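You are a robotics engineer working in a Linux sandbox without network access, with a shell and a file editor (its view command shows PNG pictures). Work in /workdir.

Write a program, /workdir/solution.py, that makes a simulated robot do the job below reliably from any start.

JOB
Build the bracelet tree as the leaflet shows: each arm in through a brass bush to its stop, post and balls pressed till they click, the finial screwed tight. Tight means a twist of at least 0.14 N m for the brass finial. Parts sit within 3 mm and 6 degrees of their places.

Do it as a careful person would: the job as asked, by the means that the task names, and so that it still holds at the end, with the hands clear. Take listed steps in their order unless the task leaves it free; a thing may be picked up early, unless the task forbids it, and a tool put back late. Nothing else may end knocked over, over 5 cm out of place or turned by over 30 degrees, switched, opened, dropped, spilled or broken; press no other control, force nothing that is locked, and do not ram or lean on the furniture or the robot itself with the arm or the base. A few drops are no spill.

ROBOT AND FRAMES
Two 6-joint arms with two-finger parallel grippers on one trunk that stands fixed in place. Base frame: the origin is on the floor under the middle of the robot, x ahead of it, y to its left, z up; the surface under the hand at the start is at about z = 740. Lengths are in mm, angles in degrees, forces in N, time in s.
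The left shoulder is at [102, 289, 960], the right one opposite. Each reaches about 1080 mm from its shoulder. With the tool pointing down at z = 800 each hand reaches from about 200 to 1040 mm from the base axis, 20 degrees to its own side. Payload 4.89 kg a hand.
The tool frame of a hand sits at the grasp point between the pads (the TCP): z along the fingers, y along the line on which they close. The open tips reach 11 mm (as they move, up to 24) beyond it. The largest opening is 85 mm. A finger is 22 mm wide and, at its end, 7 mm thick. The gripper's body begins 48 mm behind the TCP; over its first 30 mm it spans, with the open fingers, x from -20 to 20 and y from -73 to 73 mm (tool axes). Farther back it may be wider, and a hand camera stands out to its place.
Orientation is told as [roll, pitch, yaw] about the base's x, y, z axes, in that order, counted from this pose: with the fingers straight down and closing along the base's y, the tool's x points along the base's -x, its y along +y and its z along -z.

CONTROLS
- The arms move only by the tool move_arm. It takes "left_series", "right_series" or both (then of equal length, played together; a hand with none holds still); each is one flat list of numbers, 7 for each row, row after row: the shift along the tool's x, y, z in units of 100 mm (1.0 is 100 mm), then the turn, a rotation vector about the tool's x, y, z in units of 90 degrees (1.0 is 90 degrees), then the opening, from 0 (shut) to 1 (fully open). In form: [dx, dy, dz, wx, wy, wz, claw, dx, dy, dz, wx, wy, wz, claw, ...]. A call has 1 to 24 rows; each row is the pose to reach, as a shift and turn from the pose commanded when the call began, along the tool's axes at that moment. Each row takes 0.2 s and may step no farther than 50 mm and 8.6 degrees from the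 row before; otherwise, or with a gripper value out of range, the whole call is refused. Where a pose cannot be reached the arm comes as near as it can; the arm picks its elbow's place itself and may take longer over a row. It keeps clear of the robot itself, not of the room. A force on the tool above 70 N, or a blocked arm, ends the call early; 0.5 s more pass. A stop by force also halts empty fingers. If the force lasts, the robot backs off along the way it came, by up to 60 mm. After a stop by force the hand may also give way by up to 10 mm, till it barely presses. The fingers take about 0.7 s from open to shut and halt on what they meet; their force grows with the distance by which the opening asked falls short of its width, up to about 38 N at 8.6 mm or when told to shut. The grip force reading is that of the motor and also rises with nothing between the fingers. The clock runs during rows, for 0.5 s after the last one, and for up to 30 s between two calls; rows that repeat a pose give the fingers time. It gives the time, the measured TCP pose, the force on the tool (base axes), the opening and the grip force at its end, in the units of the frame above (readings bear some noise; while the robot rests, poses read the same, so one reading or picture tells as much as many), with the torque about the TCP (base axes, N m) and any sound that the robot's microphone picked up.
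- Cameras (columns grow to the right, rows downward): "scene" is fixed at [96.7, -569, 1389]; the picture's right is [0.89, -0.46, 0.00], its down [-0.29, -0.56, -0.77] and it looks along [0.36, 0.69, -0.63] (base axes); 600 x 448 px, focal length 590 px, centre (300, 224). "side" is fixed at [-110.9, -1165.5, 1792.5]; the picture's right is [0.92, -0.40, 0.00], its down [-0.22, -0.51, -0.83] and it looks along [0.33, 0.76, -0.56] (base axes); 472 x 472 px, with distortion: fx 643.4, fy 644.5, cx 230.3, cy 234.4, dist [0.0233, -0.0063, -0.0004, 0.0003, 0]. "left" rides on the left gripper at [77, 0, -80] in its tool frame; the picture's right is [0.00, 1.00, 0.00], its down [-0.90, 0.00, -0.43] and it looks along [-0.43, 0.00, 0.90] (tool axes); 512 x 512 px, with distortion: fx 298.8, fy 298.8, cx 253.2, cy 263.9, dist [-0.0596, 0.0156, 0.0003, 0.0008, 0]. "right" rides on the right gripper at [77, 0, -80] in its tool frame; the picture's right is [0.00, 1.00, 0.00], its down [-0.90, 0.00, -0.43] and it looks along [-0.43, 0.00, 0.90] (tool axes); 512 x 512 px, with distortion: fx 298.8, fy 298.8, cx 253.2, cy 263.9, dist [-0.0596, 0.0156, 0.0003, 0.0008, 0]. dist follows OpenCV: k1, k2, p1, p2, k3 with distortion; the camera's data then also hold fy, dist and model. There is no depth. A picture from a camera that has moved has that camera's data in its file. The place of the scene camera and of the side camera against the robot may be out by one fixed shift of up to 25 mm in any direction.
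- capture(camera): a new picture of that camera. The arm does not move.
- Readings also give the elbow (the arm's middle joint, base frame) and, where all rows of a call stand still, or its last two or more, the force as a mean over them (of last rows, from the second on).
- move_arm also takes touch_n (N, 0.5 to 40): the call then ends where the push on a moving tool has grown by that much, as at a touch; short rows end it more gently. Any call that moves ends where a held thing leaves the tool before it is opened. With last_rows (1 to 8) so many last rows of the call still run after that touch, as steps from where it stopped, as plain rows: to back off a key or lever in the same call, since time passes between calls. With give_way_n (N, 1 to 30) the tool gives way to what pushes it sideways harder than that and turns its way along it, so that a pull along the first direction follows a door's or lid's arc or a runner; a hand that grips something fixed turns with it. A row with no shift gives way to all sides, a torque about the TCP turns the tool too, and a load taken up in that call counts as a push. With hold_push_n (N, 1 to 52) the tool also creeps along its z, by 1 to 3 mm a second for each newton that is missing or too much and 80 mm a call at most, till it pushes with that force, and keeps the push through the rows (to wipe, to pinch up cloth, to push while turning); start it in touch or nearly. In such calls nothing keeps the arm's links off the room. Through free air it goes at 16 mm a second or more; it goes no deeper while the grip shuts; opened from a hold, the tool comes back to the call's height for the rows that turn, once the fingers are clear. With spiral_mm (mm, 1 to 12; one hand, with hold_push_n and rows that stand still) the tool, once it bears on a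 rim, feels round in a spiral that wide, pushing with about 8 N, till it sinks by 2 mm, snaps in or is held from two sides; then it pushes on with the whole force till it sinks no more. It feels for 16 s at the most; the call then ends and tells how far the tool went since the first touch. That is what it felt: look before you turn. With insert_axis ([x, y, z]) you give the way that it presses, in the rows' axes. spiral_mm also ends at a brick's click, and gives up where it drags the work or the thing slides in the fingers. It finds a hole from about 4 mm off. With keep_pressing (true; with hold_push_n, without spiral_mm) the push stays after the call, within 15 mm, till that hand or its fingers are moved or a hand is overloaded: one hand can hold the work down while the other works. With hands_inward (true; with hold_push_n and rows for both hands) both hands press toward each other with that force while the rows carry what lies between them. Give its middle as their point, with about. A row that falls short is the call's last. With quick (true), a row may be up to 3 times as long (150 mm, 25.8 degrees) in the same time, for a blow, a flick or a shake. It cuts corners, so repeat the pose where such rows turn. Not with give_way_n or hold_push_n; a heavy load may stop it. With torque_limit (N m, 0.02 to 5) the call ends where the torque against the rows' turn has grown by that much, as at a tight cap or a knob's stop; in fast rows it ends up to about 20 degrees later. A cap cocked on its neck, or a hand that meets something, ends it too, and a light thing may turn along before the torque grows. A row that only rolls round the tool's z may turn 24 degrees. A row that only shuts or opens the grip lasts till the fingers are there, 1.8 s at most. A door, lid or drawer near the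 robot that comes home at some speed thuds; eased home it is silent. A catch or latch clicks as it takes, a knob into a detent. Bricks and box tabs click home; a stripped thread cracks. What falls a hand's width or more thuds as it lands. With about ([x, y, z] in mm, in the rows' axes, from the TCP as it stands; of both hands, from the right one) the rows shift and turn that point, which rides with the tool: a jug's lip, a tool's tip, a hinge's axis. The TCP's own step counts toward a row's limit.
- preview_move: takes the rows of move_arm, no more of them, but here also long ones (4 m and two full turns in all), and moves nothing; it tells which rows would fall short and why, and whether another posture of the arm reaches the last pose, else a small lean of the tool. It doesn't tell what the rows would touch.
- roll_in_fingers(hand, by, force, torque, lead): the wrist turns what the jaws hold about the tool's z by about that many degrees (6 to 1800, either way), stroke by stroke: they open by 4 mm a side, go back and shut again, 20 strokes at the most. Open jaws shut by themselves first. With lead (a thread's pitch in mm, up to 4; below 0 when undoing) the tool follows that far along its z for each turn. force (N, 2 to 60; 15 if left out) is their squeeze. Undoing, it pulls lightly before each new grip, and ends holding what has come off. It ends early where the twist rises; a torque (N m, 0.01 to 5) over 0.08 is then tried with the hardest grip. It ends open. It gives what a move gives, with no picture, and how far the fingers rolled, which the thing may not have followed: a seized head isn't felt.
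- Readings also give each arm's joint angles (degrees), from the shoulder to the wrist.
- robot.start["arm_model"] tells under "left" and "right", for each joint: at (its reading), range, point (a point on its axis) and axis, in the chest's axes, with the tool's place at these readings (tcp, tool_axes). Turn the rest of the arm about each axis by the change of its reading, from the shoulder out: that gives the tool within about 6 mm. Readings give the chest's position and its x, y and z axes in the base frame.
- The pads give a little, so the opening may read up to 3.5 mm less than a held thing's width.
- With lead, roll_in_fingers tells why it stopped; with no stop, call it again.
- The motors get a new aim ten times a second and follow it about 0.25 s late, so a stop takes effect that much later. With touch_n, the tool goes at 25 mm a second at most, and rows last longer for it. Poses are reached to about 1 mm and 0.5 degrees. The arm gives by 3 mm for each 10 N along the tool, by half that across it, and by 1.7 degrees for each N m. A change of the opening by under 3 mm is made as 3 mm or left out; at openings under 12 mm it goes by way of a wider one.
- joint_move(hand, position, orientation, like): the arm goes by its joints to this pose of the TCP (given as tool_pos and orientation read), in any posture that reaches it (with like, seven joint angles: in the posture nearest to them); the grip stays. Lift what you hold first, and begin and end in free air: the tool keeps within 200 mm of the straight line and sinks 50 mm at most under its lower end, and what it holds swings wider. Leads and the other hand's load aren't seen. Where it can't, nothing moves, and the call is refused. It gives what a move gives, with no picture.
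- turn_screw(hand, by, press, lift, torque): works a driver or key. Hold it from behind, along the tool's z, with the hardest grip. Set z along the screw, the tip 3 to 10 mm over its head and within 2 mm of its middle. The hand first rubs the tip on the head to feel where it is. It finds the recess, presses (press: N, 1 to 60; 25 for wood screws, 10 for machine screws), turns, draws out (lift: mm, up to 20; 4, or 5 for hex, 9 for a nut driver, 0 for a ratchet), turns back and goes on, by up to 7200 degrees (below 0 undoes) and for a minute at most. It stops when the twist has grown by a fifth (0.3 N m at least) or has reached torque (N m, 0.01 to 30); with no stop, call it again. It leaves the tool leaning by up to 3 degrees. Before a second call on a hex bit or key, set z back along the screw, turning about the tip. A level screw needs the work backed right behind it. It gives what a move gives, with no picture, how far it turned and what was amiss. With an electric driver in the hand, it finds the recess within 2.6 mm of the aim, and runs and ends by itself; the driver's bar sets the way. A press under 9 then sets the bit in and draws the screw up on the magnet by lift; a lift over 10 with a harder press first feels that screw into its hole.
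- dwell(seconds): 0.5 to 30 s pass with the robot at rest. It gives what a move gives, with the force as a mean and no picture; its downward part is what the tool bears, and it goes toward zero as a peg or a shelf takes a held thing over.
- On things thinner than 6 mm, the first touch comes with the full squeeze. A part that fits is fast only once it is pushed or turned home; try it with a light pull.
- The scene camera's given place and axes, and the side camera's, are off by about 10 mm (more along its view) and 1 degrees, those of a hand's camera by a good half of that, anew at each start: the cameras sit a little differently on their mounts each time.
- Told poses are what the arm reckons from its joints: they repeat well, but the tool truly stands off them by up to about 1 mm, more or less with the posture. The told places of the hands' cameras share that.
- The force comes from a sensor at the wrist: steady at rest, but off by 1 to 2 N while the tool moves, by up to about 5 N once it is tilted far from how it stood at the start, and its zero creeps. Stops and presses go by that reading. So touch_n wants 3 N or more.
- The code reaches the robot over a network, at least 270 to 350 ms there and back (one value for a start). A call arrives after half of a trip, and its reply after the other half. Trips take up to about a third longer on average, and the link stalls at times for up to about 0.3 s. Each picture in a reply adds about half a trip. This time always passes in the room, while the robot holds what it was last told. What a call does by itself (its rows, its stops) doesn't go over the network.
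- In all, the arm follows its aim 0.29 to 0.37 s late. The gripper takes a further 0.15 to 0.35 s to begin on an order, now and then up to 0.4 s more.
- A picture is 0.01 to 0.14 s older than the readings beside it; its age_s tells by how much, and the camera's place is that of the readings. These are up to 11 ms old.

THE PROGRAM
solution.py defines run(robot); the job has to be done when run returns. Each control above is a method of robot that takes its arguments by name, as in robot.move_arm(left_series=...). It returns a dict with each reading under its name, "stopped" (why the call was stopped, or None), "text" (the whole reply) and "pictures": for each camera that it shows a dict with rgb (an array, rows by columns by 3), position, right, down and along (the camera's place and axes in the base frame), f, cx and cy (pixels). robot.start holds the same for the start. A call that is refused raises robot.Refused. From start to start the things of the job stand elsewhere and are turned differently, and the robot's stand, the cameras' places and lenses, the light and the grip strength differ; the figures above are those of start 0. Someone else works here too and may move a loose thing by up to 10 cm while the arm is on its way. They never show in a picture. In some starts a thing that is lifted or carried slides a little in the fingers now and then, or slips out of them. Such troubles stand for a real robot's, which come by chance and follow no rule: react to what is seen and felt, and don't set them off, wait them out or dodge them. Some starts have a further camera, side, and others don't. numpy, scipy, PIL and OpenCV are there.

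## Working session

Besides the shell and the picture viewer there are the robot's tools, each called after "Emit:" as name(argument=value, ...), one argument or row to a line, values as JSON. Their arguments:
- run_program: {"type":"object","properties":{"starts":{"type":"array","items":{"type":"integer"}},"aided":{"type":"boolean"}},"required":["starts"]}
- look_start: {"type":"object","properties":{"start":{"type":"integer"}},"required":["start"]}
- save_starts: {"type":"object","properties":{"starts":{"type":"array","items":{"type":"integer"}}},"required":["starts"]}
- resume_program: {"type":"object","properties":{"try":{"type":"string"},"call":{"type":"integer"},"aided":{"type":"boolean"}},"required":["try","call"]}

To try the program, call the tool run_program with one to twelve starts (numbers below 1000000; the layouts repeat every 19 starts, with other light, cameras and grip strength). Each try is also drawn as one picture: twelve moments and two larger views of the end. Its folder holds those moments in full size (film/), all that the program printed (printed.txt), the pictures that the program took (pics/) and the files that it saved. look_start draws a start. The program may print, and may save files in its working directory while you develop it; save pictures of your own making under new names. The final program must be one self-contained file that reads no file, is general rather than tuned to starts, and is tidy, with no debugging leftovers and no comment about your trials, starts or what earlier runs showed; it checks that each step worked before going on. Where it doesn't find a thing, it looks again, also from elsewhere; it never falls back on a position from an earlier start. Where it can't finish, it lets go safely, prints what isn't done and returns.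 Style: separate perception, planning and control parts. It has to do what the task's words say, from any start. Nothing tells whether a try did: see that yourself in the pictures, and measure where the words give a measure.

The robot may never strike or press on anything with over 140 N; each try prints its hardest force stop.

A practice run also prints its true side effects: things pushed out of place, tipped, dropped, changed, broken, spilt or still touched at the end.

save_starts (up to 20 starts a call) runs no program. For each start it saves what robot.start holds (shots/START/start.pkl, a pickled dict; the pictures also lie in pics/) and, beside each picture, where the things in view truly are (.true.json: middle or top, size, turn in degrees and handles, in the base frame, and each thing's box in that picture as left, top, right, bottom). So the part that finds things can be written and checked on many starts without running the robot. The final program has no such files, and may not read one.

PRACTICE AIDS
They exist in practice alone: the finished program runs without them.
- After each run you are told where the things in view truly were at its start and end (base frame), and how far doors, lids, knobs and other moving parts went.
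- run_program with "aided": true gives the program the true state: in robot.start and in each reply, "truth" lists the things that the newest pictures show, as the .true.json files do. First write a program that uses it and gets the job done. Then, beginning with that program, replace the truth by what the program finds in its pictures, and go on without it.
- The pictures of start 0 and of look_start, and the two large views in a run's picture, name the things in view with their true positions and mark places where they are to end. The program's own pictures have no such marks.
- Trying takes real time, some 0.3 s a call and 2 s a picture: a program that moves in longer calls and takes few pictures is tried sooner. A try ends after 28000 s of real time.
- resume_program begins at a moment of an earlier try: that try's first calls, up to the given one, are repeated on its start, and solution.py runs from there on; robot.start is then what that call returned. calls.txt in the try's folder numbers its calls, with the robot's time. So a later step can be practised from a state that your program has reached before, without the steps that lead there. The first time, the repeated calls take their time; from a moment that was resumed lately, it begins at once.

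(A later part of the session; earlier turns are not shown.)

```bash
cd /workdir; sed -n 1,420p src/50_planning.py
```

```text
# ----------------------------------------------------------------------------------------------
# Planning: clearance and paths
# ----------------------------------------------------------------------------------------------

STAND = (box((10, 0, 397), (320, 1120, 800)) + rod((-60, 0, 790), (-60, 0, 1750), 70)
         + rod((-40, 0, 1400), (-40, 0, 1750), 125))
HOME_JOINTS = np.array([0, 0, 110, 110, 90, 0])
TABLE_TOP = box((1000, 0, TABLE - 200), (2000, 4000, 400))


def _link_spheres():
    """Spheres that fill an arm's links: weights of the skeleton's points, and radii."""
    weights, radii = [], []
    for first, count, radius in ((1, 6, 62), (2, 2, 72), (3, 8, 60), (4, 4, 60), (5, 4, 54)):
        for share in np.linspace(0, 1, count):
            weights.append((1 - share) * np.eye(7)[first] + share * np.eye(7)[first + 1])
            radii.append(radius)
    return np.array(weights), np.array(radii)


def _segment_distance(points, a, b):
    way = (b - a)[:, None]
    offsets = points - a[:, None]
    share = np.clip((offsets * way).sum(-1) / (way * way).sum(-1), 0, 1)
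    return norm(offsets - share[..., None] * way)


class Planner:
    """Clearance and paths of one arm among obstacles, given what is fixed to its tool."""

    LINK_WEIGHTS, LINK_RADII = _link_spheres()
    LEVERS = np.radians([750, 750, 600, 380, 300, 160])
    GROUP, FAR, ROOM, SELF_MARGIN = 8, 45.0, 26.0, 22.0

    def __init__(self, limb, carried, obstacles):
        self.kinematics, self.barred, self.obstacles = limb.kinematics, limb.barred, obstacles
        spheres = carried.spheres()
        self.spheres = np.pad(spheres, ((0, -len(spheres) % self.GROUP), (0, 0)), "edge")
        self.radii = np.concatenate([self.LINK_RADII, self.spheres[:, 3]])
        self.behind = np.concatenate([np.ones(len(self.LINK_RADII), bool), self.spheres[:, 2] < -95])
        self.work = Solids()

    def working_at(self, work):
        """This planner, with solids that nothing behind the gripper's palm may come near."""
        planner = copy.copy(self)
        planner.work = work
        return planner

    def clearance(self, joints):
        """The least gap (mm) for each row of joint angles; FAR at the most."""
        tools, skeleton = self.kinematics.forward(joints)
        hand = self.spheres[:, :3] @ tools[:, :3, :3].transpose(0, 2, 1) + tools[:, None, :3, 3]
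        points = np.concatenate([self.LINK_WEIGHTS @ skeleton, hand], 1)
        groups = points.reshape(len(points), -1, self.GROUP, 3)
        radii = self.radii.reshape(-1, self.GROUP)
        centres = groups.mean(2)
        bounds = (norm(groups - centres[:, :, None]) + radii).max(2)
        rough = self.obstacles.distance(centres.reshape(-1, 3)).reshape(-1, *bounds.shape) - bounds
        solid, row, group = np.nonzero(rough < self.FAR)
        gaps = np.full(len(points), self.FAR)
        fine = self.obstacles[solid].distance(groups[row, group]) - radii[group]
        np.minimum.at(gaps, row, fine.min(1))
        if len(self.work):
            nearest = self.work.distance(points[:, self.behind].reshape(-1, 3)).min(0)
            gaps = np.minimum(gaps, (nearest.reshape(len(gaps), -1) - self.radii[self.behind]).min(1))
        for barred in self.barred:
            gaps = np.minimum(gaps, self.length(joints, barred) - 30)
        return np.where(self._own_gap(hand, skeleton) < self.SELF_MARGIN, -self.FAR, gaps)

    def _own_gap(self, hand, skeleton):
        shoulder = skeleton[:, 0]
        links = [(shoulder - 165 * Z, shoulder + 30 * Z, 72), (shoulder, skeleton[:, 1], 70),
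                 (skeleton[:, 1], skeleton[:, 2], 52), (skeleton[:, 3], skeleton[:, 4], 42)]
        return np.min([(_segment_distance(hand, a, b) - self.spheres[:, 3]).min(1) - radius
                       for a, b, radius in links], 0)

    def ease(self, tools, tight=()):
        """How easily the arm takes all these tool poses: the least gap in mm, or less near a
        joint's limit. Below zero where it can't. Tight poses are meant to be near the table."""
        joints = []
        for tool in [*tools, *tight]:
            joints.append(self.kinematics.inverse(tool))
            if not self.kinematics.allows(joints[-1]):
                return -math.inf
        spare = np.minimum(joints - self.kinematics.LOW, self.kinematics.HIGH - joints).min()
        gaps = self.clearance(np.array(joints))
        gaps[len(tools):] *= 8
        return min(gaps.min(), 12 + spare)

    @classmethod
    def length(cls, a, b):
        return norm((b - a) * cls.LEVERS)

    def _reach(self, a, b, margin):
        """The last free joint angles on the way from a to b; b itself if all are free."""
        steps = np.linspace(a, b, 2 + int(self.length(a, b) / 12))
        for first in range(1, len(steps), 16):
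            blocked = np.flatnonzero(self.clearance(steps[first:first + 16]) < margin)
            if len(blocked):
                return steps[max(first + blocked[0] - 2, 0)]
        return b

    def _connect(self, start, goal, margin, random):
        trees = [[[start]], [[goal]]]
        for attempt in range(240):
            aim = start + random.random() * (goal - start) - np.array([0, 8, 8, 0, 0, 0])
            aim += random.normal(size=6) * (10 + attempt / 6) * np.array([1, 0.6, 0.7, 1, 1, 1.5])
            aim = np.clip(aim, self.kinematics.LOW, self.kinematics.HIGH)
            branches = []
            for tree in trees[::1 if attempt % 2 else -1]:
                nearest = min(tree, key=lambda branch: self.length(branch[-1], aim))
                aim = self._reach(nearest[-1], aim, margin)
                branches.append(nearest + [aim])
                tree.append(branches[-1])
            if branches[0][-1] is branches[1][-1]:
                joined = branches[0] + branches[1][-2::-1]
                return joined if joined[0] is start else joined[::-1]
        return None

    def _shortened(self, corners, margin):
        corners = [q for a, b in zip(corners, corners[1:])
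                   for q in np.linspace(a, b, 3, endpoint=False)] + corners[-1:]
        kept, index = corners[:1], 0
        while index < len(corners) - 1:
            index = next((i for i in range(len(corners) - 1, index + 1, -1)
                          if self._reach(kept[-1], corners[i], margin) is corners[i]), index + 1)
            kept.append(corners[index])
        return kept

    def _way_clear(self, joints, random):
        """Corners of a short way from these joint angles out to where there is room."""
        corners = [joints]
        for _ in range(4):
            gap = self.clearance(corners[-1][None])[0]
            if gap > self.ROOM:
                break
            aims = corners[-1] + 36 * unit(random.normal(size=(60, 6))) / self.LEVERS
            aims = np.clip(aims, self.kinematics.LOW, self.kinematics.HIGH)
            gaps = np.array([self.clearance(q) for q in np.linspace(corners[-1], aims, 4)[1:]])
            gains = (gaps[-1] - gap) * (gaps.min(0) > gap - 0.5)
            if gains.max() < 2:
                break
            corners.append(aims[gains.argmax()])
        return corners

    def path(self, start, tool, random):
        """Tool poses from the start's joint angles to a tool pose, or None if no way is found."""
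        goal = self.kinematics.inverse(tool)
        if not self.kinematics.allows(goal):
            return None
        ends = self.clearance(np.array([start, goal]))
        if ends[1] < 0:
            return None
        if self._reach(start, goal, np.clip(ends.min() - 1.5, 5, self.ROOM)) is goal:
            return self._poses([start, goal])
        out, back = self._way_clear(start, random), self._way_clear(goal, random)
        ends = self.clearance(np.array([out[-1], back[-1]]))
        for wanted in (self.ROOM, self.ROOM / 2):
            margin = max(min(wanted, ends.min() - 1.5), 2)
            corners = [out[-1], back[-1]]
            if self._reach(*corners, margin) is not back[-1]:
                corners = self._connect(*corners, margin, random)
            if corners:
                corners = self._shortened(self._shortened(corners, margin)[::-1], margin)
                return self._poses(out[:-1] + corners[::-1] + back[-2::-1])
        return None

    def _poses(self, corners):
        poses = []
        for a, b in zip(corners, corners[1:]):
            for count in itertools.count(1 + int(self.length(a, b) / 80)):
                leg = self.kinematics.forward(np.linspace(a, b, count + 1))[0]
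                shift = norm(np.diff(leg[:, :3, 3], axis=0)).max()
                turn = norm(rotation_vector(leg[:-1, :3, :3].transpose(0, 2, 1) @ leg[1:, :3, :3]))
                if shift < 36 and turn.max() < 6.5:
                    break
            poses += [*leg[1:], leg[-1]]
        return poses


class World:
    """The room, the parts and both arms, as far as they are known.

    furniture: the walls and what stands on the table, as solids."""

    def __init__(self, limbs):
        self.limbs, self.parts = limbs, []
        self.room, self.furniture, self.litter_height = None, Solids(), 35.0

    def other(self, limb):
        return next(other for other in self.limbs if other is not limb)

    def loose(self, shape):
        return [part for part in self.parts if part.shape is shape and part.carrier is None]

    def part_solids(self, without=()):
        return union(part.solids for part in self.parts if part not in without)

    def obstacles(self, without=(), low=False):
        """The room and the parts. Unless the move is a low one, what litters the table too."""
        litter = Solids() if low else TABLE_TOP.at(pose((260, 0, self.litter_height)))
        return STAND + TABLE_TOP + litter + self.furniture + self.part_solids(without)

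    @contextlib.contextmanager
    def keeping_above(self, height):
        """For a while, free moves stay that high over the whole table."""
        usual, self.litter_height = self.litter_height, height
        try:
            yield
        finally:
            self.litter_height = usual

    def parking(self, limb):
        """The tool pose at which an arm stands aside."""
        planner = Planner(limb, gripper_solids(85), self.obstacles([limb.load]))
        tools = [pose((x, limb.kinematics.side * y, 1170), leaning(0, 0))
                 for x, y in ((330, 560), (330, 480), (340, 400), (360, 330), (380, 260))]
        return max(tools, key=lambda tool: min(planner.ease([tool]), 22))

    def planner(self, limb):
        """For a free move of an arm as it is now."""
        carried, other = gripper_solids(round(limb.opening)), self.other(limb)
        if limb.load:
            carried += limb.load.shape.solids.at(limb.load.offset)
        solids = other.solids
        return Planner(limb, carried, self.obstacles([limb.load]) + solids[:4].grown(25) + solids[4:])

    def apart(self, limb, tools):
        """Whether an arm at these tool poses stays well away from the other one."""
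        planner = Planner(limb, gripper_solids(85), self.other(limb).solids.grown(30))
        return planner.ease(tools) > 10

    def close_planner(self, limb, opening, without):
        """For a gripper's work at some parts, while the other arm stands aside."""
        other = self.other(limb)
        links = other.kinematics.link_solids(other.kinematics.inverse(self.parking(other)))
        obstacles = self.obstacles(without, low=True) + links.grown(30)
        work = union(part.solids for part in without if part and part.carrier not in self.limbs)
        return Planner(limb, gripper_solids(opening), obstacles).working_at(work)

    def subject(self, part, doubt, pivot=None, focus=1000.0):
        return Subject(part.shape, part.pose, doubt, self.part_solids([part]), pivot, focus)


# ----------------------------------------------------------------------------------------------
# Planning: where to look from
# ----------------------------------------------------------------------------------------------


def looking(target, distance, azimuth, elevation, roll=0.0):
    """The tool pose whose camera looks at the target along the azimuth, down by the elevation."""
    along = heading(azimuth) * math.cos(math.radians(elevation)) - Z * math.sin(math.radians(elevation))
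    matrix = axes(along, heading(azimuth + 90)) @ rotation(Z * roll)
    return pose(target - distance * along, matrix) @ inverse(CAMERA_MOUNT)


def first_within_reach(planner, tools, margin=22):
    return next((tool for tool in tools if planner.ease([tool]) > margin), None)


def in_travel_order(planner, joints, tools):
    left, ordered = [(planner.kinematics.inverse(tool), tool) for tool in tools], []
    while left:
        joints, tool = left.pop(np.argmin([planner.length(joints, q) for q, _ in left]))
        ordered.append(tool)
    return ordered


def survey_poses(planner, limb):
    """High views that cover the table on an arm's side and in the middle."""
    side, tools = limb.kinematics.side, []
    for x, y, azimuth, elevation in ((430, 620, 80, 54), (640, 660, 55, 47), (700, 440, 22, 55),
                                     (420, 280, -15, 85), (400, 0, 10, 85), (700, 0, -25, 58),
                                     (700, 220, 0, 58)):
        target = np.array([x, side * y, TABLE])
        tools.append(first_within_reach(planner, (
            looking(target, distance, side * (azimuth - swing), elevation - drop)
            for drop in (0, 10) for swing in (0, 25, -25) for distance in (490, 540, 590))))
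    return [tool for tool in tools if tool is not None]


def calibration_poses(planner, limb, leaflet, count=6):
    """Close views of the leaflet that differ as much as can be in direction and roll."""
    facing = azimuth_of(-leaflet[:3, 2])
    options = [first_within_reach(planner, (
        looking(leaflet[:3, 3], distance, facing + swing, elevation, roll)
        for distance in (300, 360, 420, 480, 540)))
        for swing in (0, -16, 16, -32, 32) for elevation in (50, 35, 62) for roll in (0, -65, 65)]
    options = [tool for tool in options if tool is not None]
    chosen = options[:1]
    while len(chosen) < min(count, len(options)):
        chosen.append(max(options, key=lambda tool: min(
            angle_between(tool[:3, 2], other[:3, 2]) + 0.3 * separation(tool, other)[1]
            for other in chosen)))
    return in_travel_order(planner, limb.joints, chosen)


def overhead_poses(planner, centre):
    """Views that cover the table around a point."""
    tools = [first_within_reach(planner, (
        looking(np.array([*centre[:2], TABLE]), distance, azimuth + swing, elevation)
        for distance in (400, 470, 540) for elevation in elevations for swing in (0, 25, -25)))
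        for azimuth, elevations in ((0, (85, 75, 65)), (55, (65, 55, 45)), (-55, (65, 55, 45)))]
    return [tool for tool in tools if tool is not None]


def poses_around(planner, target, distances):
    tools = [first_within_reach(planner, (looking(target, distance, azimuth, elevation, roll)
                                          for roll in (0, 45, -45, 90, -90)))
             for distance in distances for azimuth in range(-160, 161, 20)
             for elevation in (14, 34, 56)]
    return [tool for tool in tools if tool is not None]


def ring_poses(planner, target):
    """Low, close views from as many sides as the arm reaches."""
    tools = [first_within_reach(planner, (
        looking(target, distance, azimuth + swing, elevation, roll)
        for elevation in (38, 52) for distance in (190, 250) for swing in (0, 20, -20)
        for roll in (0, 45, -45, 90, -90)), 10) for azimuth in range(-150, 151, 60)]
    return [tool for tool in tools if tool is not None]


def poses_beside(planner, tool):
    """A tool pose shifted aside, up and back, but not turned."""
    side, back = tool[:3, 1], np.cross(Z, tool[:3, 1])
    tools = [shifted(tool, aside * side + up * Z + behind * back)
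             for aside in (-90, -65, -45, 45, 65, 90) for up in (0, 25, 50) for behind in (0, 25)]
    return [tool for tool in tools if planner.ease([tool]) > 12]


def telling_pair(hand, other, tools, subjects, known, random):
    """The two tool poses whose views, with the known ones, tell most about the subjects, unless
    others that tell nearly as much lie much nearer."""
    gripper, rest = gripper_solids(round(hand.opening)), other.solids
    views = [View(hand.camera, tool @ CAMERA_MOUNT, gripper.at(tool) + rest) for tool in tools]
    first, second = np.triu_indices(len(tools), 1)
    cost = np.zeros(len(first))
    for subject in subjects:
        gains = np.array([subject.information(view) for view in views])
        gains *= random.uniform(0.6, 1, (len(tools), 1, 1))
        base = np.diag(subject.stiffness) + sum(0.5 * subject.information(view) for view in known)
        spread = np.linalg.inv(base + gains[first] + gains[second])
        cost += np.einsum("nii,i->n", spread, [1, 1, 1, 0.3, 0.3, 0.1])
    joints = np.array([hand.kinematics.inverse(tool) for tool in tools])
    away = Planner.length(hand.joints, joints)
    cost *= 3000 + away[first] + away[second] + Planner.length(joints[first], joints[second])
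    return [tools[first[cost.argmin()]], tools[second[cost.argmin()]]]


# ----------------------------------------------------------------------------------------------
# Planning: grasps, seats and the tree's bearing
# ----------------------------------------------------------------------------------------------

OPENING = {POST: 58, COLLAR: 66, ARM: 29, BALL: 42, FINIAL: 47}
HOVER = 75.0
LEANS = range(-55, 46, 10)
POST_GRIP, ARM_GRIP, FINIAL_GRIP = 103.0, -33.7, 25.5
LIFT_GRIPS = {POST: (POST_GRIP, 150, 50, 200), ARM: (12, 45, -46), COLLAR: (8,), BALL: (0,),
              FINIAL: (6,)}
LONG, RIGHTING = (POST, ARM), 31
ARM_DEPTH, DROOP = 55.0, 2.8
BALL_IN_TOOL = np.array([-5.7, 0, 18.7])


def backed(tool, distance):
    return tool @ pose(-distance * Z)


def raised(tool, solids, ground):
    """A tool pose, raised till the solids that ride with it are above the ground."""
    return shifted(tool, Z * max(ground - solids.at(tool).bottom, 0))


def tips_clear(tool, shape, ground):
    return raised(tool, gripper_solids(shape.width), ground + 1.5)


def grasps(part):
    """Tool poses that grasp a loose part so that it can go to its seat."""
    at, shape = part.pose, part.shape
    along = azimuth_of(at[:3, 2])
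    if RESTING[shape].tilt(at) > 20:
        return []
    if shape is POST:
        return [pose(place(at, POST_GRIP * Z) + height * Z, leaning(along, -lean))
                for lean, height in ((45, 12), (35, 13), (25, 13.5), (15, 13))]
    if shape is COLLAR:
        return [pose(part.position + 25.5 * Z - 7 * heading(azimuth), leaning(azimuth, 45))
                for azimuth in azimuth_of(at[:3, 0]) + np.arange(0, 360, 90)]
    if shape is ARM:
        tool = pose(place(at, ARM_GRIP * Z), leaning(along, 90 - angle_between(at[:3, 2], Z)))
        return [tips_clear(backed(tool, 14), ARM, TABLE)]
    if shape is BALL:
        return [pose(part.position, leaning(azimuth, -45)) @ pose(-BALL_IN_TOOL)
                for azimuth in range(-180, 180, 15)]
    return [pose(part.position + FINIAL_GRIP * Z, leaning(azimuth, 0))
            for azimuth in range(-90, 91, 15)]


def lifts(part):
    """Tool poses that grasp a loose part however it lies, only to lay it down in a better way."""
    at, shape = part.pose, part.shape
    if shape is BALL or 20 < angle_between(at[:3, 2], Z) < 160:
        azimuths = azimuth_of(at[:3, 2]) + np.arange(0, 360, 30 if shape is BALL else 180)
    else:
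        azimuths = azimuth_of(at[:3, 0]) + np.arange(0, 360, shape.period or 30)
    ground = max(part.solids.bottom, TABLE)
    return [tips_clear(backed(pose(place(at, Z * grip), leaning(azimuth, lean)), 16), shape, ground)
            for grip in LIFT_GRIPS[shape] for azimuth in azimuths for lean in LEANS]


def best_landing(shape, hold):
    """How badly at the least a part that is held so comes to lie, and the tool's lean for that.
    What can't be set right in one go is best laid on a side on which it stays."""
    leans = np.arange(LEANS[0], LEANS[-1] + 1)
    across, _, along = hold[:3, 2]
    slopes = np.degrees(np.arccos(across * -np.sin(np.radians(leans))
```

```bash
cd /workdir; sed -n 421,660p src/50_planning.py; cat src/60_control.py
```

```text
                                  - along * np.cos(np.radians(leans))))
    tilts = np.abs(slopes - angle_between(RESTING[shape].pose[:3, 2], Z))
    side = 120 if shape is BALL else 90
    badness = np.where(tilts < RIGHTING, tilts, 40 + np.abs(tilts - side) / 2)
    return badness.min(), leans[badness.argmin()]


def settled(shape, at):
    """How a part that is let go nearly upright comes to rest."""
    if shape in LONG:
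        return at
    up = RESTING[shape].pose[:3, 2]
    level = pose(at[:3, 3], axes(up, at[:3, 0]))
    return shifted(level, Z * (TABLE + (BALL_FLAT if shape is BALL else 0) - level[2, 3]))


def landings(world, limb, part, hold):
    """Tool poses that lay a part, held so, on a free spot of the table; the handiest first."""
    shape, lean = part.shape, best_landing(part.shape, hold)[1]
    planner = world.close_planner(limb, OPENING[shape], [part])
    handy = np.array([540, limb.kinematics.side * 120, TABLE])
    spots = level_grid((330, -420), (800, 480), 45, TABLE).reshape(-1, 3)
    load, others = shape.solids.at(hold), world.part_solids([part]) + world.furniture
    for spot in sorted(spots[world.room.space(spots) > 45], key=lambda spot: norm(spot - handy)):
        for azimuth in (0, 180, 45, -45, 135, -135, 90, -90):
            tool = pose(ORIGIN, leaning(azimuth, lean))
            tool = shifted(tool, spot - place(tool @ hold, shape.middle))
            tool = tips_clear(raised(tool, load, TABLE), shape, TABLE)
            points = load.at(tool).spheres()[:, :3]
            if (world.room.space(points).min() > 35 and others.distance(points).min() > 55
                    and pick_ease(planner, tool) > 10):
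                yield tool


def nearest_seat(seat, part):
    """The seat, turned about its z to where the part fits with the least turn."""
    turn = azimuth_of(seat[:3, :3].T @ part.pose[:3, 0])
    period = part.shape.period
    return seat @ upright(ORIGIN, turn - wrap(turn, period) if period else turn)


def seating(part, seat):
    """The tool pose that puts a held part on a seat."""
    return nearest_seat(seat, part) @ inverse(part.offset)


def pick_ease(planner, tool):
    return planner.ease([shifted(tool, Z * height) for height in (HOVER, 30)], [tool])


def seat_ease(planner, hold, seat, rise):
    """How easily a part, held so, comes down onto a seat from that high and is left there."""
    heights = np.linspace(rise, 0, 2 + int(rise / 40))
    tools = [shifted(seat, Z * height) @ inverse(hold) for height in heights]
    return planner.ease(tools + [backed(tools[-1], 70)])


def grasp_merit(world, limb, tool, ease):
    """Prefers room around the arm, an easy posture, and bare table under the open fingers."""
    effort = Planner.length(HOME_JOINTS, limb.kinematics.inverse(tool))
    space = world.room.space(place(tool, [(0, -28, 20), (0, 28, 20)])).min()
    return min(ease, 25) - effort / 150 + min(space, 12)


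class Errand:
    """What a part is to be taken for: by which arms, and from how high it is to come down onto
    one of which seats on which other part."""

    def __init__(self, world, shape, limbs, seats=(), rise=0.0, target=None):
        self.world, self.shape, self.limbs = world, shape, limbs
        self.seats, self.rise, self.target = seats, rise, target

    def options(self, part, at=None):
        """Merit, arm and tool pose of each way to do it with a part, as it lies or at a pose."""
        lying_part, options = Part(self.shape, part.pose if at is None else at), []
        for limb in self.limbs:
            picker = self.world.close_planner(limb, OPENING[self.shape], [part])
            placer = self.world.close_planner(limb, OPENING[self.shape], [part, self.target])
            for tool in grasps(lying_part):
                ease, hold = pick_ease(picker, tool), inverse(tool) @ lying_part.pose
                if ease > 2 and self.seats:
                    ease = min(ease, max(seat_ease(placer, hold, seat, self.rise) - 3
                                         for seat in self.seats))
                if ease > 2:
                    options.append((grasp_merit(self.world, limb, tool, ease), limb, tool))
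        return options

    def grasp(self, parts):
        """The first of the parts that it can be done with, with the best arm and tool pose."""
        for part in parts:
            options = self.options(part)
            if options:
                return part, *max(options, key=lambda option: option[0])[1:]
        return None

    def lift_options(self, part, at=None):
        """Merit, arm and tool pose of each way to lift a part, as it lies or at a pose."""
        lying_part, options = Part(self.shape, part.pose if at is None else at), []
        for limb in self.world.limbs:
            picker = self.world.close_planner(limb, OPENING[self.shape], [part])
            for tool in lifts(lying_part):
                ease, hold = pick_ease(picker, tool), inverse(tool) @ lying_part.pose
                if ease > 2:
                    off = abs(inverse(hold)[2, 3] - LIFT_GRIPS[self.shape][0]) * (self.shape in LONG)
                    merit = (grasp_merit(self.world, limb, tool, ease) - off / 4
                             - 2 * max(best_landing(self.shape, hold)[0] - 20, 0))
                    options.append((merit, limb, tool))
        return options

    def lift(self, parts):
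        """A part, an arm and a tool pose with which it is lifted and laid down in a better way."""
        options = [(merit, part, limb, tool) for part in parts
                   for merit, limb, tool in self.lift_options(part)]
        for _, part, limb, tool in sorted(options, key=lambda option: -option[0]):
            if next(landings(self.world, limb, part, inverse(tool) @ part.pose), None) is not None:
                return part, limb, tool
        raise Setback(f"the {self.shape.name} can't be grasped where it lies")

    def landing(self, limb):
        """The tool pose that lays the held part down so that it is easy to go on from there."""
        part, best = limb.load, (-math.inf, None)
        righted = best_landing(self.shape, part.offset)[0] < RIGHTING
        for tool in itertools.islice(landings(self.world, limb, part, part.offset), 60):
            at = tool @ part.offset
            options = (self.options(part, settled(self.shape, at)) if righted
                       else self.lift_options(part, at))
            merit = max((option[0] for option in options), default=-100)
            if merit > best[0]:
                best = merit, tool
            if merit > 15:
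                break
        if best[1] is None:
            raise Setback(f"there is no room to lay the {self.shape.name} down")
        return best[1]


def hole_seat(hole):
    """An arm's pose at its stop, in the post's frame."""
    normal, height = hole
    return pose(Z * height, axes(-normal, Z))


def drooping(seat):
    """An arm without its ball hangs down by its knob as far as the bush lets it."""
    return seat @ pose(ORIGIN, rotation(DROOP * Y))


def ball_seat(arm):
    return arm @ pose(Z * PIN_TIP, rotation(180 * Y))


def inserting(seat, depth):
    """The tool pose that holds an arm with its pin that deep in the post."""
    point = place(seat, Z * (ARM_GRIP - PIN_TIP - POST_SIDE / 2 + depth))
    return pose(point + 14 * Z, leaning(azimuth_of(seat[:3, 2]), 0))


def pushing(knob, way):
    """The tool pose whose shut fingers touch a knob from behind."""
    return pose(knob, leaning(azimuth_of(way), 28)) @ pose((11 + KNOB_RADIUS, 0, -15))


def poking(point, way):
    """The tool pose whose shut fingers have the leading edge of their tips at a point."""
    return pose(point, leaning(azimuth_of(way), 45)) @ pose((11, 0, -tip_reach(0)))


def clamping(arm):
    """The tool pose that grips an arm by its knob."""
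    return pose(place(arm, KNOB * Z), leaning(azimuth_of(arm[:3, 2]), 50)) @ pose(-12 * Z)


def pressing(seat):
    """The tool pose that holds a ball at its place on an arm."""
    return (pose(place(seat, Z * PIN_TIP), leaning(azimuth_of(-seat[:3, 2]), 45))
            @ pose(-BALL_IN_TOOL))


def choose_bearing(world, tree, holes, knob_hand, with_ball):
    """The turn of the tree after which the hands work best at these holes; 0 if none is needed."""
    post, side, kinematics = tree[0], knob_hand.kinematics.side, knob_hand.kinematics
    knob_planner, ball_planner = (world.close_planner(limb, 42, tree)
                                  for limb in (knob_hand, world.other(knob_hand)))

    def ease_at(turned, hole):
        seat, work = turned @ hole_seat(hole), knob_planner.work.at(turned @ inverse(post.pose))
        knob, way = place(seat, KNOB * Z), seat[:3, 2]
        tools = [pushing(knob - out * way, way) for out in (0, 60)]
        if not with_ball:
            tools += [inserting(seat, depth) for depth in (-50, ARM_DEPTH)]
            return knob_planner.working_at(work).ease(tools)
        holding = knob_planner.working_at(work).ease(
            tools + [backed(clamping(seat), back) for back in (0, 65)])
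        if holding < 0:
            return holding
        work += kinematics.link_solids(kinematics.inverse(clamping(seat))).grown(15)
        tools = [shifted(pressing(seat), out * way + up * Z) for out, up in ((0, 0), (50, 0), (50, 30))]
        return min(holding, ball_planner.working_at(work).ease(tools))

    def ease(turn):
        return min(ease_at(post.pose @ upright(ORIGIN, turn), hole) for hole in holes)

    facing = azimuth_of(post.pose[:3, :3] @ holes[0][0])
    if 55 < side * facing < 115 and ease(0) > 20:
        return 0.0
    options = [(min(ease(wrap(side * azimuth - facing)), 30) - abs(azimuth - 85) / 8, azimuth)
               for azimuth in range(25, 156, 6)]
    turn = wrap(side * max(options)[1] - facing)
    if ease(turn) < 5:
        raise Setback("the hands can't reach the tree from any side")
    return turn


def choose_top_grasp(world, tree, turn, leans=(0, 12)):
    """The arm and the side of the post's top from which the tree is turned most easily."""
    options = []
    for limb in world.limbs:
        planner = world.close_planner(limb, 52, tree)
        for side, lean in itertools.product((0, 180), leans):
            tools = [at_top(tree[0].pose @ upright(ORIGIN, angle), side, lean)
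                     for angle in np.linspace(0, turn, 5)]
            ease = planner.ease(tools + [shifted(tool, Z * HOVER) for tool in tools[::4]])
            rolls = [limb.kinematics.inverse(tool)[5] for tool in tools] if ease > 5 else [0, 360]
            if np.abs(np.diff(rolls)).max() < 90:
                options.append((min(ease, 30) - lean - np.abs(rolls).max() / 20, limb, side, lean))
    if not options:
        raise Setback("no hand can turn the tree")
    return max(options, key=lambda option: option[0])[1:]


def at_top(post, side, lean):
    return pose(place(post, Z * (POST_HEIGHT + 2)), leaning(azimuth_of(post[:3, 0]) + side, lean))


# ----------------------------------------------------------------------------------------------
# Control
# ----------------------------------------------------------------------------------------------

FULL_OPENING = 85.0


class Link:
    """Passes calls to the robot and hands each reply to both hands."""

    def __init__(self, robot):
        self.robot, self.clicks = robot, 0
        self.hands = [Hand(name, self, robot.start) for name in HANDS]

    def call(self, control, **arguments):
        try:
            reply = getattr(self.robot, control)(**arguments)
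        except self.robot.Refused as refusal:
            raise Setback(f"the robot refused a call ({refusal})") from refusal
        self.clicks += any(word in str(reply.get("heard", "")) for word in ("snap", "click"))
        for hand in self.hands:
            hand.read(reply)
        return reply

    def move(self, ways, **options):
        """Plays equally long lists of tool poses for one or both hands. False if it ended early."""
        reply = self.call("move_arm", **{f"{hand.name}_series": hand.rows(poses)
                                         for hand, poses in ways.items()}, **options)
        stopped, short = reply["stopped"], []
        if not stopped and any(hand.lags(poses[-1]) for hand, poses in ways.items()):
            self.call("dwell", seconds=1.0)
            short = [hand for hand, poses in ways.items() if hand.lags(poses[-1])]
        elif stopped and "blocked" in stopped:
            short = [hand for hand in ways if hand.name in stopped]
        for hand, poses in ways.items():
            hand.aim = hand.pose if stopped or hand in short else poses[-1]
        for hand in self.hands:
            hand.check_load()
        for hand in short:
            hand.bar(ways[hand][-1])
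            raise Blocked(f"the {hand.name} hand fell short")
        return not stopped


class Hand(Limb):
    """One arm with its gripper and camera.

    aim: the pose that it was last told. way_out: poses that lead out of a tight place.
    in_passing: what it holds is only to be laid down again."""

    def __init__(self, name, link, start):
        super().__init__(name, np.add(start["chest position"], start["arm_model"][name]["point"][0]))
        self.link, self.camera = link, Camera(start["pictures"][name])
        self.force, self.way_out, self.in_passing = np.zeros(3), [], False
        self.read(start)
        self.aim, self.claw = self.pose, min(self.opening / FULL_OPENING, 1.0)

    def read(self, reply):
        if f"{self.name}_tool_pos" in reply:
            turned = Rotation.from_euler("xyz", reply[f"{self.name}_orientation"], degrees=True)
            self.pose = pose(reply[f"{self.name}_tool_pos"], turned.as_matrix() @ leaning(0, 0))
            self.joints = np.delete(reply[f"{self.name}_joint angles"], 2)
            self.opening = float(np.clip(reply[f"{self.name}_opening"], 0, FULL_OPENING))
            self.force = np.array(reply[f"{self.name}_ft_force"], float)

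    def rows(self, poses):
        steps = inverse(self.aim) @ np.array(poses)
        return np.column_stack([steps[:, :3, 3] / 100, rotation_vector(steps[:, :3, :3]) / 90,
                                np.full(len(steps), self.claw)]).ravel().tolist()

    def lags(self, tool):
        """Whether the tool is farther from a pose than the force on it explains."""
        distance, angle = separation(self.pose, tool)
        return max(distance, 2 * angle) > 5 + 0.7 * norm(self.force)

    def bar(self, tool):
        joints = self.kinematics.inverse(tool)
        self.barred += [] if joints is None else [joints]

    def reaches(self, poses):
        """Asks the robot whether it can follow the poses, and bars the first that it can't."""
        reply = self.link.call("preview_move", **{f"{self.name}_series": self.rows(poses)})
        refused = re.search(r"fall short: row (\d+)", reply["text"])
        if refused:
            self.bar(poses[int(refused[1]) - 1])
        return not refused

    def legs(self, poses):
        """Splits tool poses into runs that fit one call, each to be played before the next."""
        while poses:
            count = next((i for i, p in enumerate(poses[:24]) if separation(self.aim, p)[1] > 110), 24)
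            yield poses[:count]
            poses = poses[count:]

    def follow(self, poses, **options):
        """Moves through tool poses. False if the move ended early."""
        return all(self.link.move({self: leg}, **options) for leg in self.legs(poses))

    def glide(self, goal, step=25.0, turn=6.0, **options):
        return self.follow(line(self.aim, goal, step, turn) + [goal], **options)

    def shift(self, way, step=25.0, **options):
        return self.glide(shifted(self.aim, way), step, **options)

    def rest(self):
        """Stands still for a moment. Returns the mean force."""
        self.follow([self.aim] * 3)
        return self.force

    def settle(self, goal):
        """Goes to a near pose in free air and corrects by the readings till it is there."""
        self.glide(goal, 10)
        for tolerance in (0.35, 0.4, 0.5, 0.6, 0.7):
            distance, angle = separation(self.pose, goal)
            if max(distance, angle) < tolerance or distance > 5:
                break
            self.follow([self.aim @ blend(np.eye(4), inverse(self.pose) @ goal, 0.6)] * 2)
        if separation(self.pose, goal)[0] > 2:
            raise Setback(f"the {self.name} hand doesn't come to its pose")

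    def feed(self, way, distance, step, limit):
        """Advances in short steps, kept on its line by the readings, till the push has grown by
        the limit or something clicks. Returns the growth of the push."""
        unloaded, start, clicks, push = self.rest(), self.position, self.link.clicks, 0.0
        count = math.ceil(distance / step)
        for _ in range(count):
            drift = self.position - start
            drift = (drift - way * (drift @ way)) * (norm(self.force - unloaded) < 1.5)
            self.follow([shifted(self.aim, way * distance / count - 0.6 * drift)] * 3)
            push = (unloaded - self.force) @ way
            if push > limit or self.link.clicks > clicks:
                break
        return push

    def slide(self, goal, step):
        """Slides a part along another to a pose. Where it snags, draws back and tries again a
        little to one side. False if it doesn't get there."""
        way = axes(goal[:3, 3] - self.aim[:3, 3], self.aim[:3, 1])
        for aside in (ORIGIN, *(size * axis for size in (0.7, -0.7, 1.3, -1.3) for axis in (X, Y))):
            end = shifted(goal, way @ aside)
            if aside is not ORIGIN:
                self.glide(shifted(end, -way[:, 2] * (norm(goal[:3, 3] - self.position) + 5)), 3)
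            if self.glide(end, step, touch_n=5):
                return True
        return False

    def ease_off(self):
        """Stops pressing on what it touches."""
        self.glide(self.pose, 4)

    def give_way(self, unloaded):
        """Moves along with the force on the tool till it bears next to nothing."""
        for _ in range(5):
            load = self.rest() - unloaded
            if norm(load) < 2.2:
                break
            self.shift(1.3 * unit(load))

    def set_opening(self, opening):
        if abs(opening - self.claw * FULL_OPENING) > 2:
            self.claw = opening / FULL_OPENING
            self.follow([self.aim] * 3)

    def clamp(self, width):
        self.set_opening(0)
        if abs(self.opening - width) > 3.5:
            self.rest()
        if abs(self.opening - width) > 3.5:
            raise Setback(f"the {self.name} hand shut on {self.opening:.0f} mm instead of {width:.0f}")

    def hold(self, part):
        self.clamp(part.shape.width)
        self.load = part
        part.attach(self)

    def let_go(self, carrier=None):
        part, self.load = self.load, None
        part.attach(carrier)
        self.set_opening(OPENING[part.shape])

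    def check_load(self):
        if self.load and self.opening < self.load.shape.width - 6:
            part, self.load = self.load, None
            part.fall()
            raise Setback(f"the {part.shape.name} slipped out of the {self.name} hand")

    def withdraw(self):
        while self.way_out:
            goal = self.way_out[0]
            if not (self.load and separation(self.aim, goal)[0] > 5 and self.slide(goal, 5)):
                self.glide(goal, 5 if self.load else 15)
            self.way_out.pop(0)

    def roll(self, **arguments):
        """Turns what the fingers grip, stroke by stroke. True if the twist has ended that."""
        reply = self.link.call("roll_in_fingers", hand=self.name, force=20, **arguments)
        self.aim, self.claw = self.pose, self.opening / FULL_OPENING
        return "twist" in (reply["stopped"] or "")

    def screw(self, torque, lead):
        """Screws on what the fingers grip. True once it has taken the torque."""
        return any(self.roll(by=1080, torque=torque, lead=lead) for _ in range(4))

    def look(self):
        picture = self.link.call("capture", camera=self.name)["pictures"][self.name]
        robot = union(hand.solids for hand in self.link.hands)
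        return View(self.camera, told_camera_pose(picture), robot, picture["rgb"])


class Motion:
    """Planned moves through free air."""

    def __init__(self, world):
        self.world, self.random = world, np.random.default_rng(0)

    def travel(self, hand, goal):
        hand.withdraw()
        for _ in range(6):
            if max(separation(hand.pose, goal)) < 2.5:
                return
            hand.aim = hand.pose
            poses = self.world.planner(hand).path(hand.joints, goal, self.random) or []
            with contextlib.suppress(Blocked):
                for leg in itertools.takewhile(hand.reaches, hand.legs(poses)):
                    if not hand.follow(leg):
                        raise Setback(f"the {hand.name} hand met something on its way")
        raise Blocked(f"no free way for the {hand.name} hand")

    def park(self, hand):
        self.travel(hand, self.world.parking(hand))

    def approach(self, hand, goal, opening=None):
        """Travels with the fingers at an opening. The other arm stands aside first, unless it is
        at work, or waits with a part and isn't in the way."""
        other = self.world.other(hand)
        hand.withdraw()
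        if opening is not None:
            hand.set_opening(opening)
        if other.load and self.world.apart(hand, [goal, backed(goal, -60)]):
            with contextlib.suppress(Blocked):
                return self.travel(hand, goal)
        if not other.way_out:
            self.park(other)
        return self.travel(hand, goal)


def press_together(holder, presser, way, limit):
    """One hand pushes along the way while the other keeps its place against it, till something
    clicks, the push has grown by the limit or a grip slides. True at a click."""
    link, start, unloaded = holder.link, holder.position, presser.rest()
    clicks, push, touched = link.clicks, 0.0, presser.position
    for _ in range(30):
        lag = (holder.position - start) @ way + (1.1 if push > 2 else 0)
        link.move({holder: [shifted(holder.aim, -lag * way)] * 3,
                   presser: [shifted(presser.aim, 1.1 * way)] * 3})
        push = (unloaded - presser.force) @ way
        if push < 4:
            touched = presser.position
        if link.clicks > clicks or push > limit or (presser.position - touched) @ way > 7:
            break
    link.move({hand: line(hand.aim, hand.pose, 1e3, 90) * 3 for hand in (holder, presser)})
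    return link.clicks > clicks
```

```bash
cd /workdir; cat src/65_sight.py
```

```text
# ----------------------------------------------------------------------------------------------
# Looking: moves that serve perception
# ----------------------------------------------------------------------------------------------

KIT = {FOOT: 1, POST: 1, ARM: 5, COLLAR: 1, FINIAL: 1, BALL: 5}
UNSEEN_WALLS = (box((1010, 0, 1000), (400, 3000, 2000)) + box((0, 755, 1000), (3000, 400, 2000))
                + box((0, -755, 1000), (3000, 400, 2000)) + box((-435, 0, 1000), (400, 3000, 2000)))
STANDING = [4, 4, 0.7, 0.3, 0.3, 3]


def stood_up(at, pivot):
    """A pose on the foot's top, set upright about its pivot."""
    level = upright(Z * (TABLE + FOOT_HEIGHT), azimuth_of(at[:3, 0]))
    return shifted(level, (place(at, pivot) - place(level, pivot)) * (1, 1, 0))


class Sight:
    """Keeps what the world knows up to date, by taking the hands' cameras where they see it."""

    def __init__(self, world, motion):
        self.world, self.motion = world, motion
        self.leaflet = self.centre = self.far_views = None
        self.random = np.random.default_rng(0)

    def look_from(self, hand, tools):
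        """Views from those of the tool poses that a way leads to."""
        views = []
        for tool in tools:
            with contextlib.suppress(Blocked):
                self.motion.travel(hand, tool)
                views.append(hand.look())
        return views

    def sweep(self, choose_poses):
        """Each hand in turn looks from some poses. Returns the views of each."""
        views = []
        for hand in self.world.limbs:
            self.motion.park(self.world.other(hand))
            views.append(self.look_from(hand, choose_poses(self.world.planner(hand), hand)))
        return views

    def survey_room(self):
        """From high up, calibrates the cameras roughly and finds the walls, foot and leaflet."""
        world = self.world
        world.furniture, world.litter_height = UNSEEN_WALLS, 285
        for hand in world.limbs:
            hand.shift(Z * max(1120 - hand.position[2], 0))
            hand.shift(np.clip(hand.position, (0, -400, 0), (560, 400, 2000)) - hand.position)
        self.far_views = self.sweep(survey_poses)
        for views in self.far_views:
            balance_colours(views)
        points = np.concatenate([calibrate(views) for views in self.far_views])
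        room = Room(sum(self.far_views, []))
        foot = Finder(room.views, room.low, room.high, Solids()).find(FOOT, 1, Solids())
        if not foot:
            raise Setback("the foot isn't seen")
        self.centre = foot[0].pose[:3, 3]
        self.leaflet = find_leaflet(points[norm(points - self.centre) < 560])
        world.furniture, world.litter_height = room.walls() + leaflet_solids(self.leaflet), 230

    def survey_parts(self):
        """Calibrates the cameras closely on the leaflet, and finds the parts and what else stands
        on the table."""
        world, leaflet = self.world, self.leaflet
        near_views = self.sweep(lambda planner, hand: calibration_poses(planner, hand, leaflet))
        points = np.concatenate([calibrate(a + b) for a, b in zip(self.far_views, near_views)])
        self.leaflet = find_leaflet(points[norm(points - leaflet[:3, 3]) < 320])
        world.room, world.parts = Room(sum(self.far_views + near_views, [])), []
        finder = self._finder(world.room.views, self.centre, 680)
        for shape, count in KIT.items():
            fits = finder.find(shape, count, world.part_solids())
            world.parts += [Part(shape, fit.pose) for fit in fits]
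        self.furnish()
        for shape, count in KIT.items():
            if len(world.loose(shape)) < count:
                self.search(shape, count, [part.position for part in world.parts])
                self.furnish()

    def furnish(self):
        world, leaflet = self.world, leaflet_solids(self.leaflet)
        clutter = world.room.clutter(world.part_solids() + leaflet)
        world.furniture, world.litter_height = world.room.walls() + leaflet + clutter, 35

    def _finder(self, views, centre, reach):
        room = self.world.room
        mounted = union(part.solids for part in self.world.parts if part.carrier is not None)
        return Finder(views, np.maximum(room.low - 20, centre[:2] - reach),
                      np.minimum(room.high, centre[:2] + reach),
                      leaflet_solids(self.leaflet) + mounted)

    def _nearest_hand(self, point):
        return min(self.world.limbs,
                   key=lambda limb: norm(limb.kinematics.base - point) + 300 * bool(limb.load))

    def _clear_view(self, hand):
        hand.withdraw()
        if not hand.load:
            hand.set_opening(FULL_OPENING)

    def _overhead(self, hand, centre):
        self.motion.park(self.world.other(hand))
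        self._clear_view(hand)
        views = self.look_from(hand, overhead_poses(self.world.planner(hand), centre))
        return views or [hand.look()]

    def search(self, shape, count, centres):
        """Looks around one place after another till it knows where so many loose parts lie."""
        world, visited, found = self.world, [], []
        others = world.part_solids(world.loose(shape))
        for centre in centres:
            if any(norm((centre - other)[:2]) < 150 for other in visited):
                continue
            visited.append(centre)
            views = self._overhead(self._nearest_hand(centre), centre)
            taken = others + union(shape.solids.at(at) for at in found)
            fits = self._finder(views, centre, 260).find(shape, count - len(found), taken, True)
            found += [fit.pose for fit in fits]
            if len(found) == count:
                break
        else:
            raise Setback(f"{count - len(found)} of the {shape.name}s not found")
        world.parts += [Part(shape, None) for _ in range(count - len(world.loose(shape)))]
        for part, at in zip(world.loose(shape), found):
            part.pose, part.astray = at, False

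    def find_again(self, part):
        """Finds a loose part that isn't where it was, and the loose ones like it."""
        alike, room = self.world.loose(part.shape), self.world.room
        known = [other.pose for other in alike if not other.astray]
        places = level_grid(room.low + 130, room.high, 260, TABLE).reshape(-1, 3)
        places = sorted(places, key=lambda point: norm(point - part.position))[:8]
        self.search(part.shape, len(alike), [part.position, *(p.position for p in alike), *places])
        for ball in alike if part.shape is BALL else ():
            before = next((at for at in known if norm(at[:3, 3] - ball.position) < 8), None)
            if before is None:
                self.examine(ball)
            else:
                ball.pose = pose(ball.position, before[:3, :3])

    def examine(self, ball):
        """Looks at a ball from all sides to find its hole."""
        hand, ball.astray = self._nearest_hand(ball.position), True
        self.motion.park(self.world.other(hand))
        self._clear_view(hand)
        views = self.look_from(hand, ring_poses(self.world.planner(hand), ball.position))
        subject = self.world.subject(ball, FALLEN[BALL].doubt)
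        fit, = measure([subject], views, 1.0)
        if fit.good:
            centre = fit.pose[:3, 3]
            views = [view for view in views if view.has_in_sight(centre, subject.others.grown(10))]
            ball.pose = pose(centre, axes(hole_direction(centre, views), heading(3)))
        ball.astray = False

    def loose(self, shape):
        """The loose parts of a shape, those nearest to the foot first, looked for if astray."""
        for part in self.world.loose(shape):
            if part.astray:
                self.find_again(part)
        return sorted(self.world.loose(shape), key=lambda part: norm(part.position - self.centre))

    def find_tree(self, tree):
        """Finds the post, with all that is joined to it, from high above where it stood."""
        world, post = self.world, tree[0]
        shape = Shape("tree", union(part.solids for part in tree).at(inverse(post.pose)), POST.marks)
        for hand in world.limbs:
            self.motion.park(hand)
        hand = self._nearest_hand(post.position)
        with world.keeping_above(POST_HEIGHT + 70):
            views = self._overhead(hand, post.position)
        finder = Finder(views, post.position[:2] - 220, post.position[:2] + 220,
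                        leaflet_solids(self.leaflet))
        for guess, _ in itertools.islice(finder.guesses(FOOT), 3):
            fit = likeliest(shape, [guess @ turn for turn in turns(15)],
                            [6, 6, 1, 0.3, 0.3, 8], world.part_solids(tree), views)
            if fit.support > 0.5:
                post.pose, post.astray = stood_up(fit.pose, ORIGIN), False
                return
        raise Setback("the tree isn't found")

    def glance(self, hand, part):
        """Measures a resting part from where the hand is. False if it isn't seen there."""
        views, resting = [hand.look()], RESTING[part.shape]
        subject = self.world.subject(part, resting.doubt)
        fit, = measure([subject], views)
        if part.shape is POST:
            fit = likeliest(POST, [fit.pose @ turn for turn in resting.variants], resting.doubt,
                            subject.others, views)
        if fit.good:
            part.pose = fit.pose
        return fit.good

    def watch(self, hand, subjects, known=(), tools=None, distance=185):
        """Takes the two views of the subjects that tell most."""
        self._clear_view(hand)
        planner, views = self.world.planner(hand), []
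        if tools is None:
            target = np.mean([(s.pose @ s.hinge)[:3, 3] for s in subjects], 0)
            tools = poses_around(planner, target, (distance, distance + 65))
            if len(tools) < 12:
                tools += poses_around(planner, target, (distance + 135, distance + 215))
        while len(views) < 2:
            if len(tools) < 2:
                raise Setback(f"the {hand.name} hand has no place to look from")
            pair = telling_pair(hand, self.world.other(hand), tools, subjects, known, self.random)
            tools = [tool for tool in tools if not any(tool is taken for taken in pair)]
            views += self.look_from(hand, in_travel_order(planner, hand.joints, pair))
        return views

    def sees(self, hand, part, doubt):
        """Whether a part shows near its pose from where the hand is; if so, it is set there."""
        fit, = measure([self.world.subject(part, doubt)], [hand.look()])
        if fit.good:
            part.pose = fit.pose
        return fit.good

    def locate(self, target, pivot, views, focus=120.0, subjects=()):
        """Measures the foot or the standing post, and other subjects against it. Returns the
        poses of those, with None for one that isn't seen."""
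        subjects = [self.world.subject(target, STANDING, pivot, focus), *subjects]
        fit, *fits = measure(subjects, views, 1.0 if len(views) > 1 else 0.01)
        if not fit.good:
            target.astray = True
            raise Setback(f"the {target.shape.name} isn't seen where it stood")
        target.pose = stood_up(fit.pose, pivot)
        return [target.pose @ inverse(fit.pose) @ other.pose if other.good else None for other in fits]

    def relate(self, hand, target, target_pivot, pivot):
        """Measures the held part and its target in the same pictures, with both cameras."""
        world, part, watcher = self.world, hand.load, self.world.other(hand)
        subject = world.subject(part, [4, 4, 4, 3, 3, 3 if part.shape.period else 0], pivot, 30)
        views = [hand.look()]
        views += self.watch(watcher, [world.subject(target, STANDING, target_pivot, 30), subject], views)
        self.motion.park(watcher)
        seen, = self.locate(target, target_pivot, views, 30, [subject])
        if seen is None:
            raise Setback(f"the {part.shape.name} isn't seen in the hand")
        part.pose = seen

    def find_pin(self, hand, arm):
        """With the hand that holds a ball, measures an arm's pin and then, before it, the ball."""
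        before = shifted(pressing(arm.pose), arm.pose[:3, 2] * 40)
        self.motion.travel(hand, before)
        subject = self.world.subject(arm, [2.5, 2.5, 5, 2, 2, 0], Z * PIN_TIP, 40)
        tools = poses_beside(self.world.planner(hand), before)
        fit, = measure([subject], self.watch(hand, [subject], tools=tools))
        if not fit.good:
            raise Setback("the arm's pin isn't seen")
        arm.pose = fit.pose
        self.motion.travel(hand, shifted(pressing(arm.pose), arm.pose[:3, 2] * 32))
        if not self.sees(hand, hand.load, [3, 3, 3, 0, 0, 0]):
            raise Setback("the ball isn't seen in the hand")

    def arm_gaps(self, hand, post, arms, balls):
        """How far arms with their balls are from their stops; all their play where not seen."""
        self.motion.park(self.world.other(hand))
        subjects = [Subject(ARM_ENDS, arm.pose, [0.7, 0.7, 4, 2, 1.5, 0],
                            self.world.part_solids([arm, ball]) + arm.solids[[1]], ORIGIN)
                    for arm, ball in zip(arms, balls)]
        middle = place(inverse(post.pose), np.mean([arm.position for arm in arms], 0))
        views = self.watch(hand, subjects, distance=260)
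        seen = self.locate(post, middle, views, 120, subjects)
        return [ARM_PLAY if at is None else (post.position - at[:3, 3])[:2] @ at[:2, 2]
                for at in seen]

    def finial_gap(self, hand, post, finial):
        """How far the finial stands over the post's top; None if it isn't there."""
        self.motion.park(self.world.other(hand))
        subject = self.world.subject(finial, [1, 1, 4, 2, 2, 0])
        seen, = self.locate(post, Z * POST_HEIGHT, self.watch(hand, [subject]), 60, [subject])
        if seen is None:
            return None
        finial.pose = seen
        return seen[2, 3] - post.position[2] - POST_HEIGHT
```

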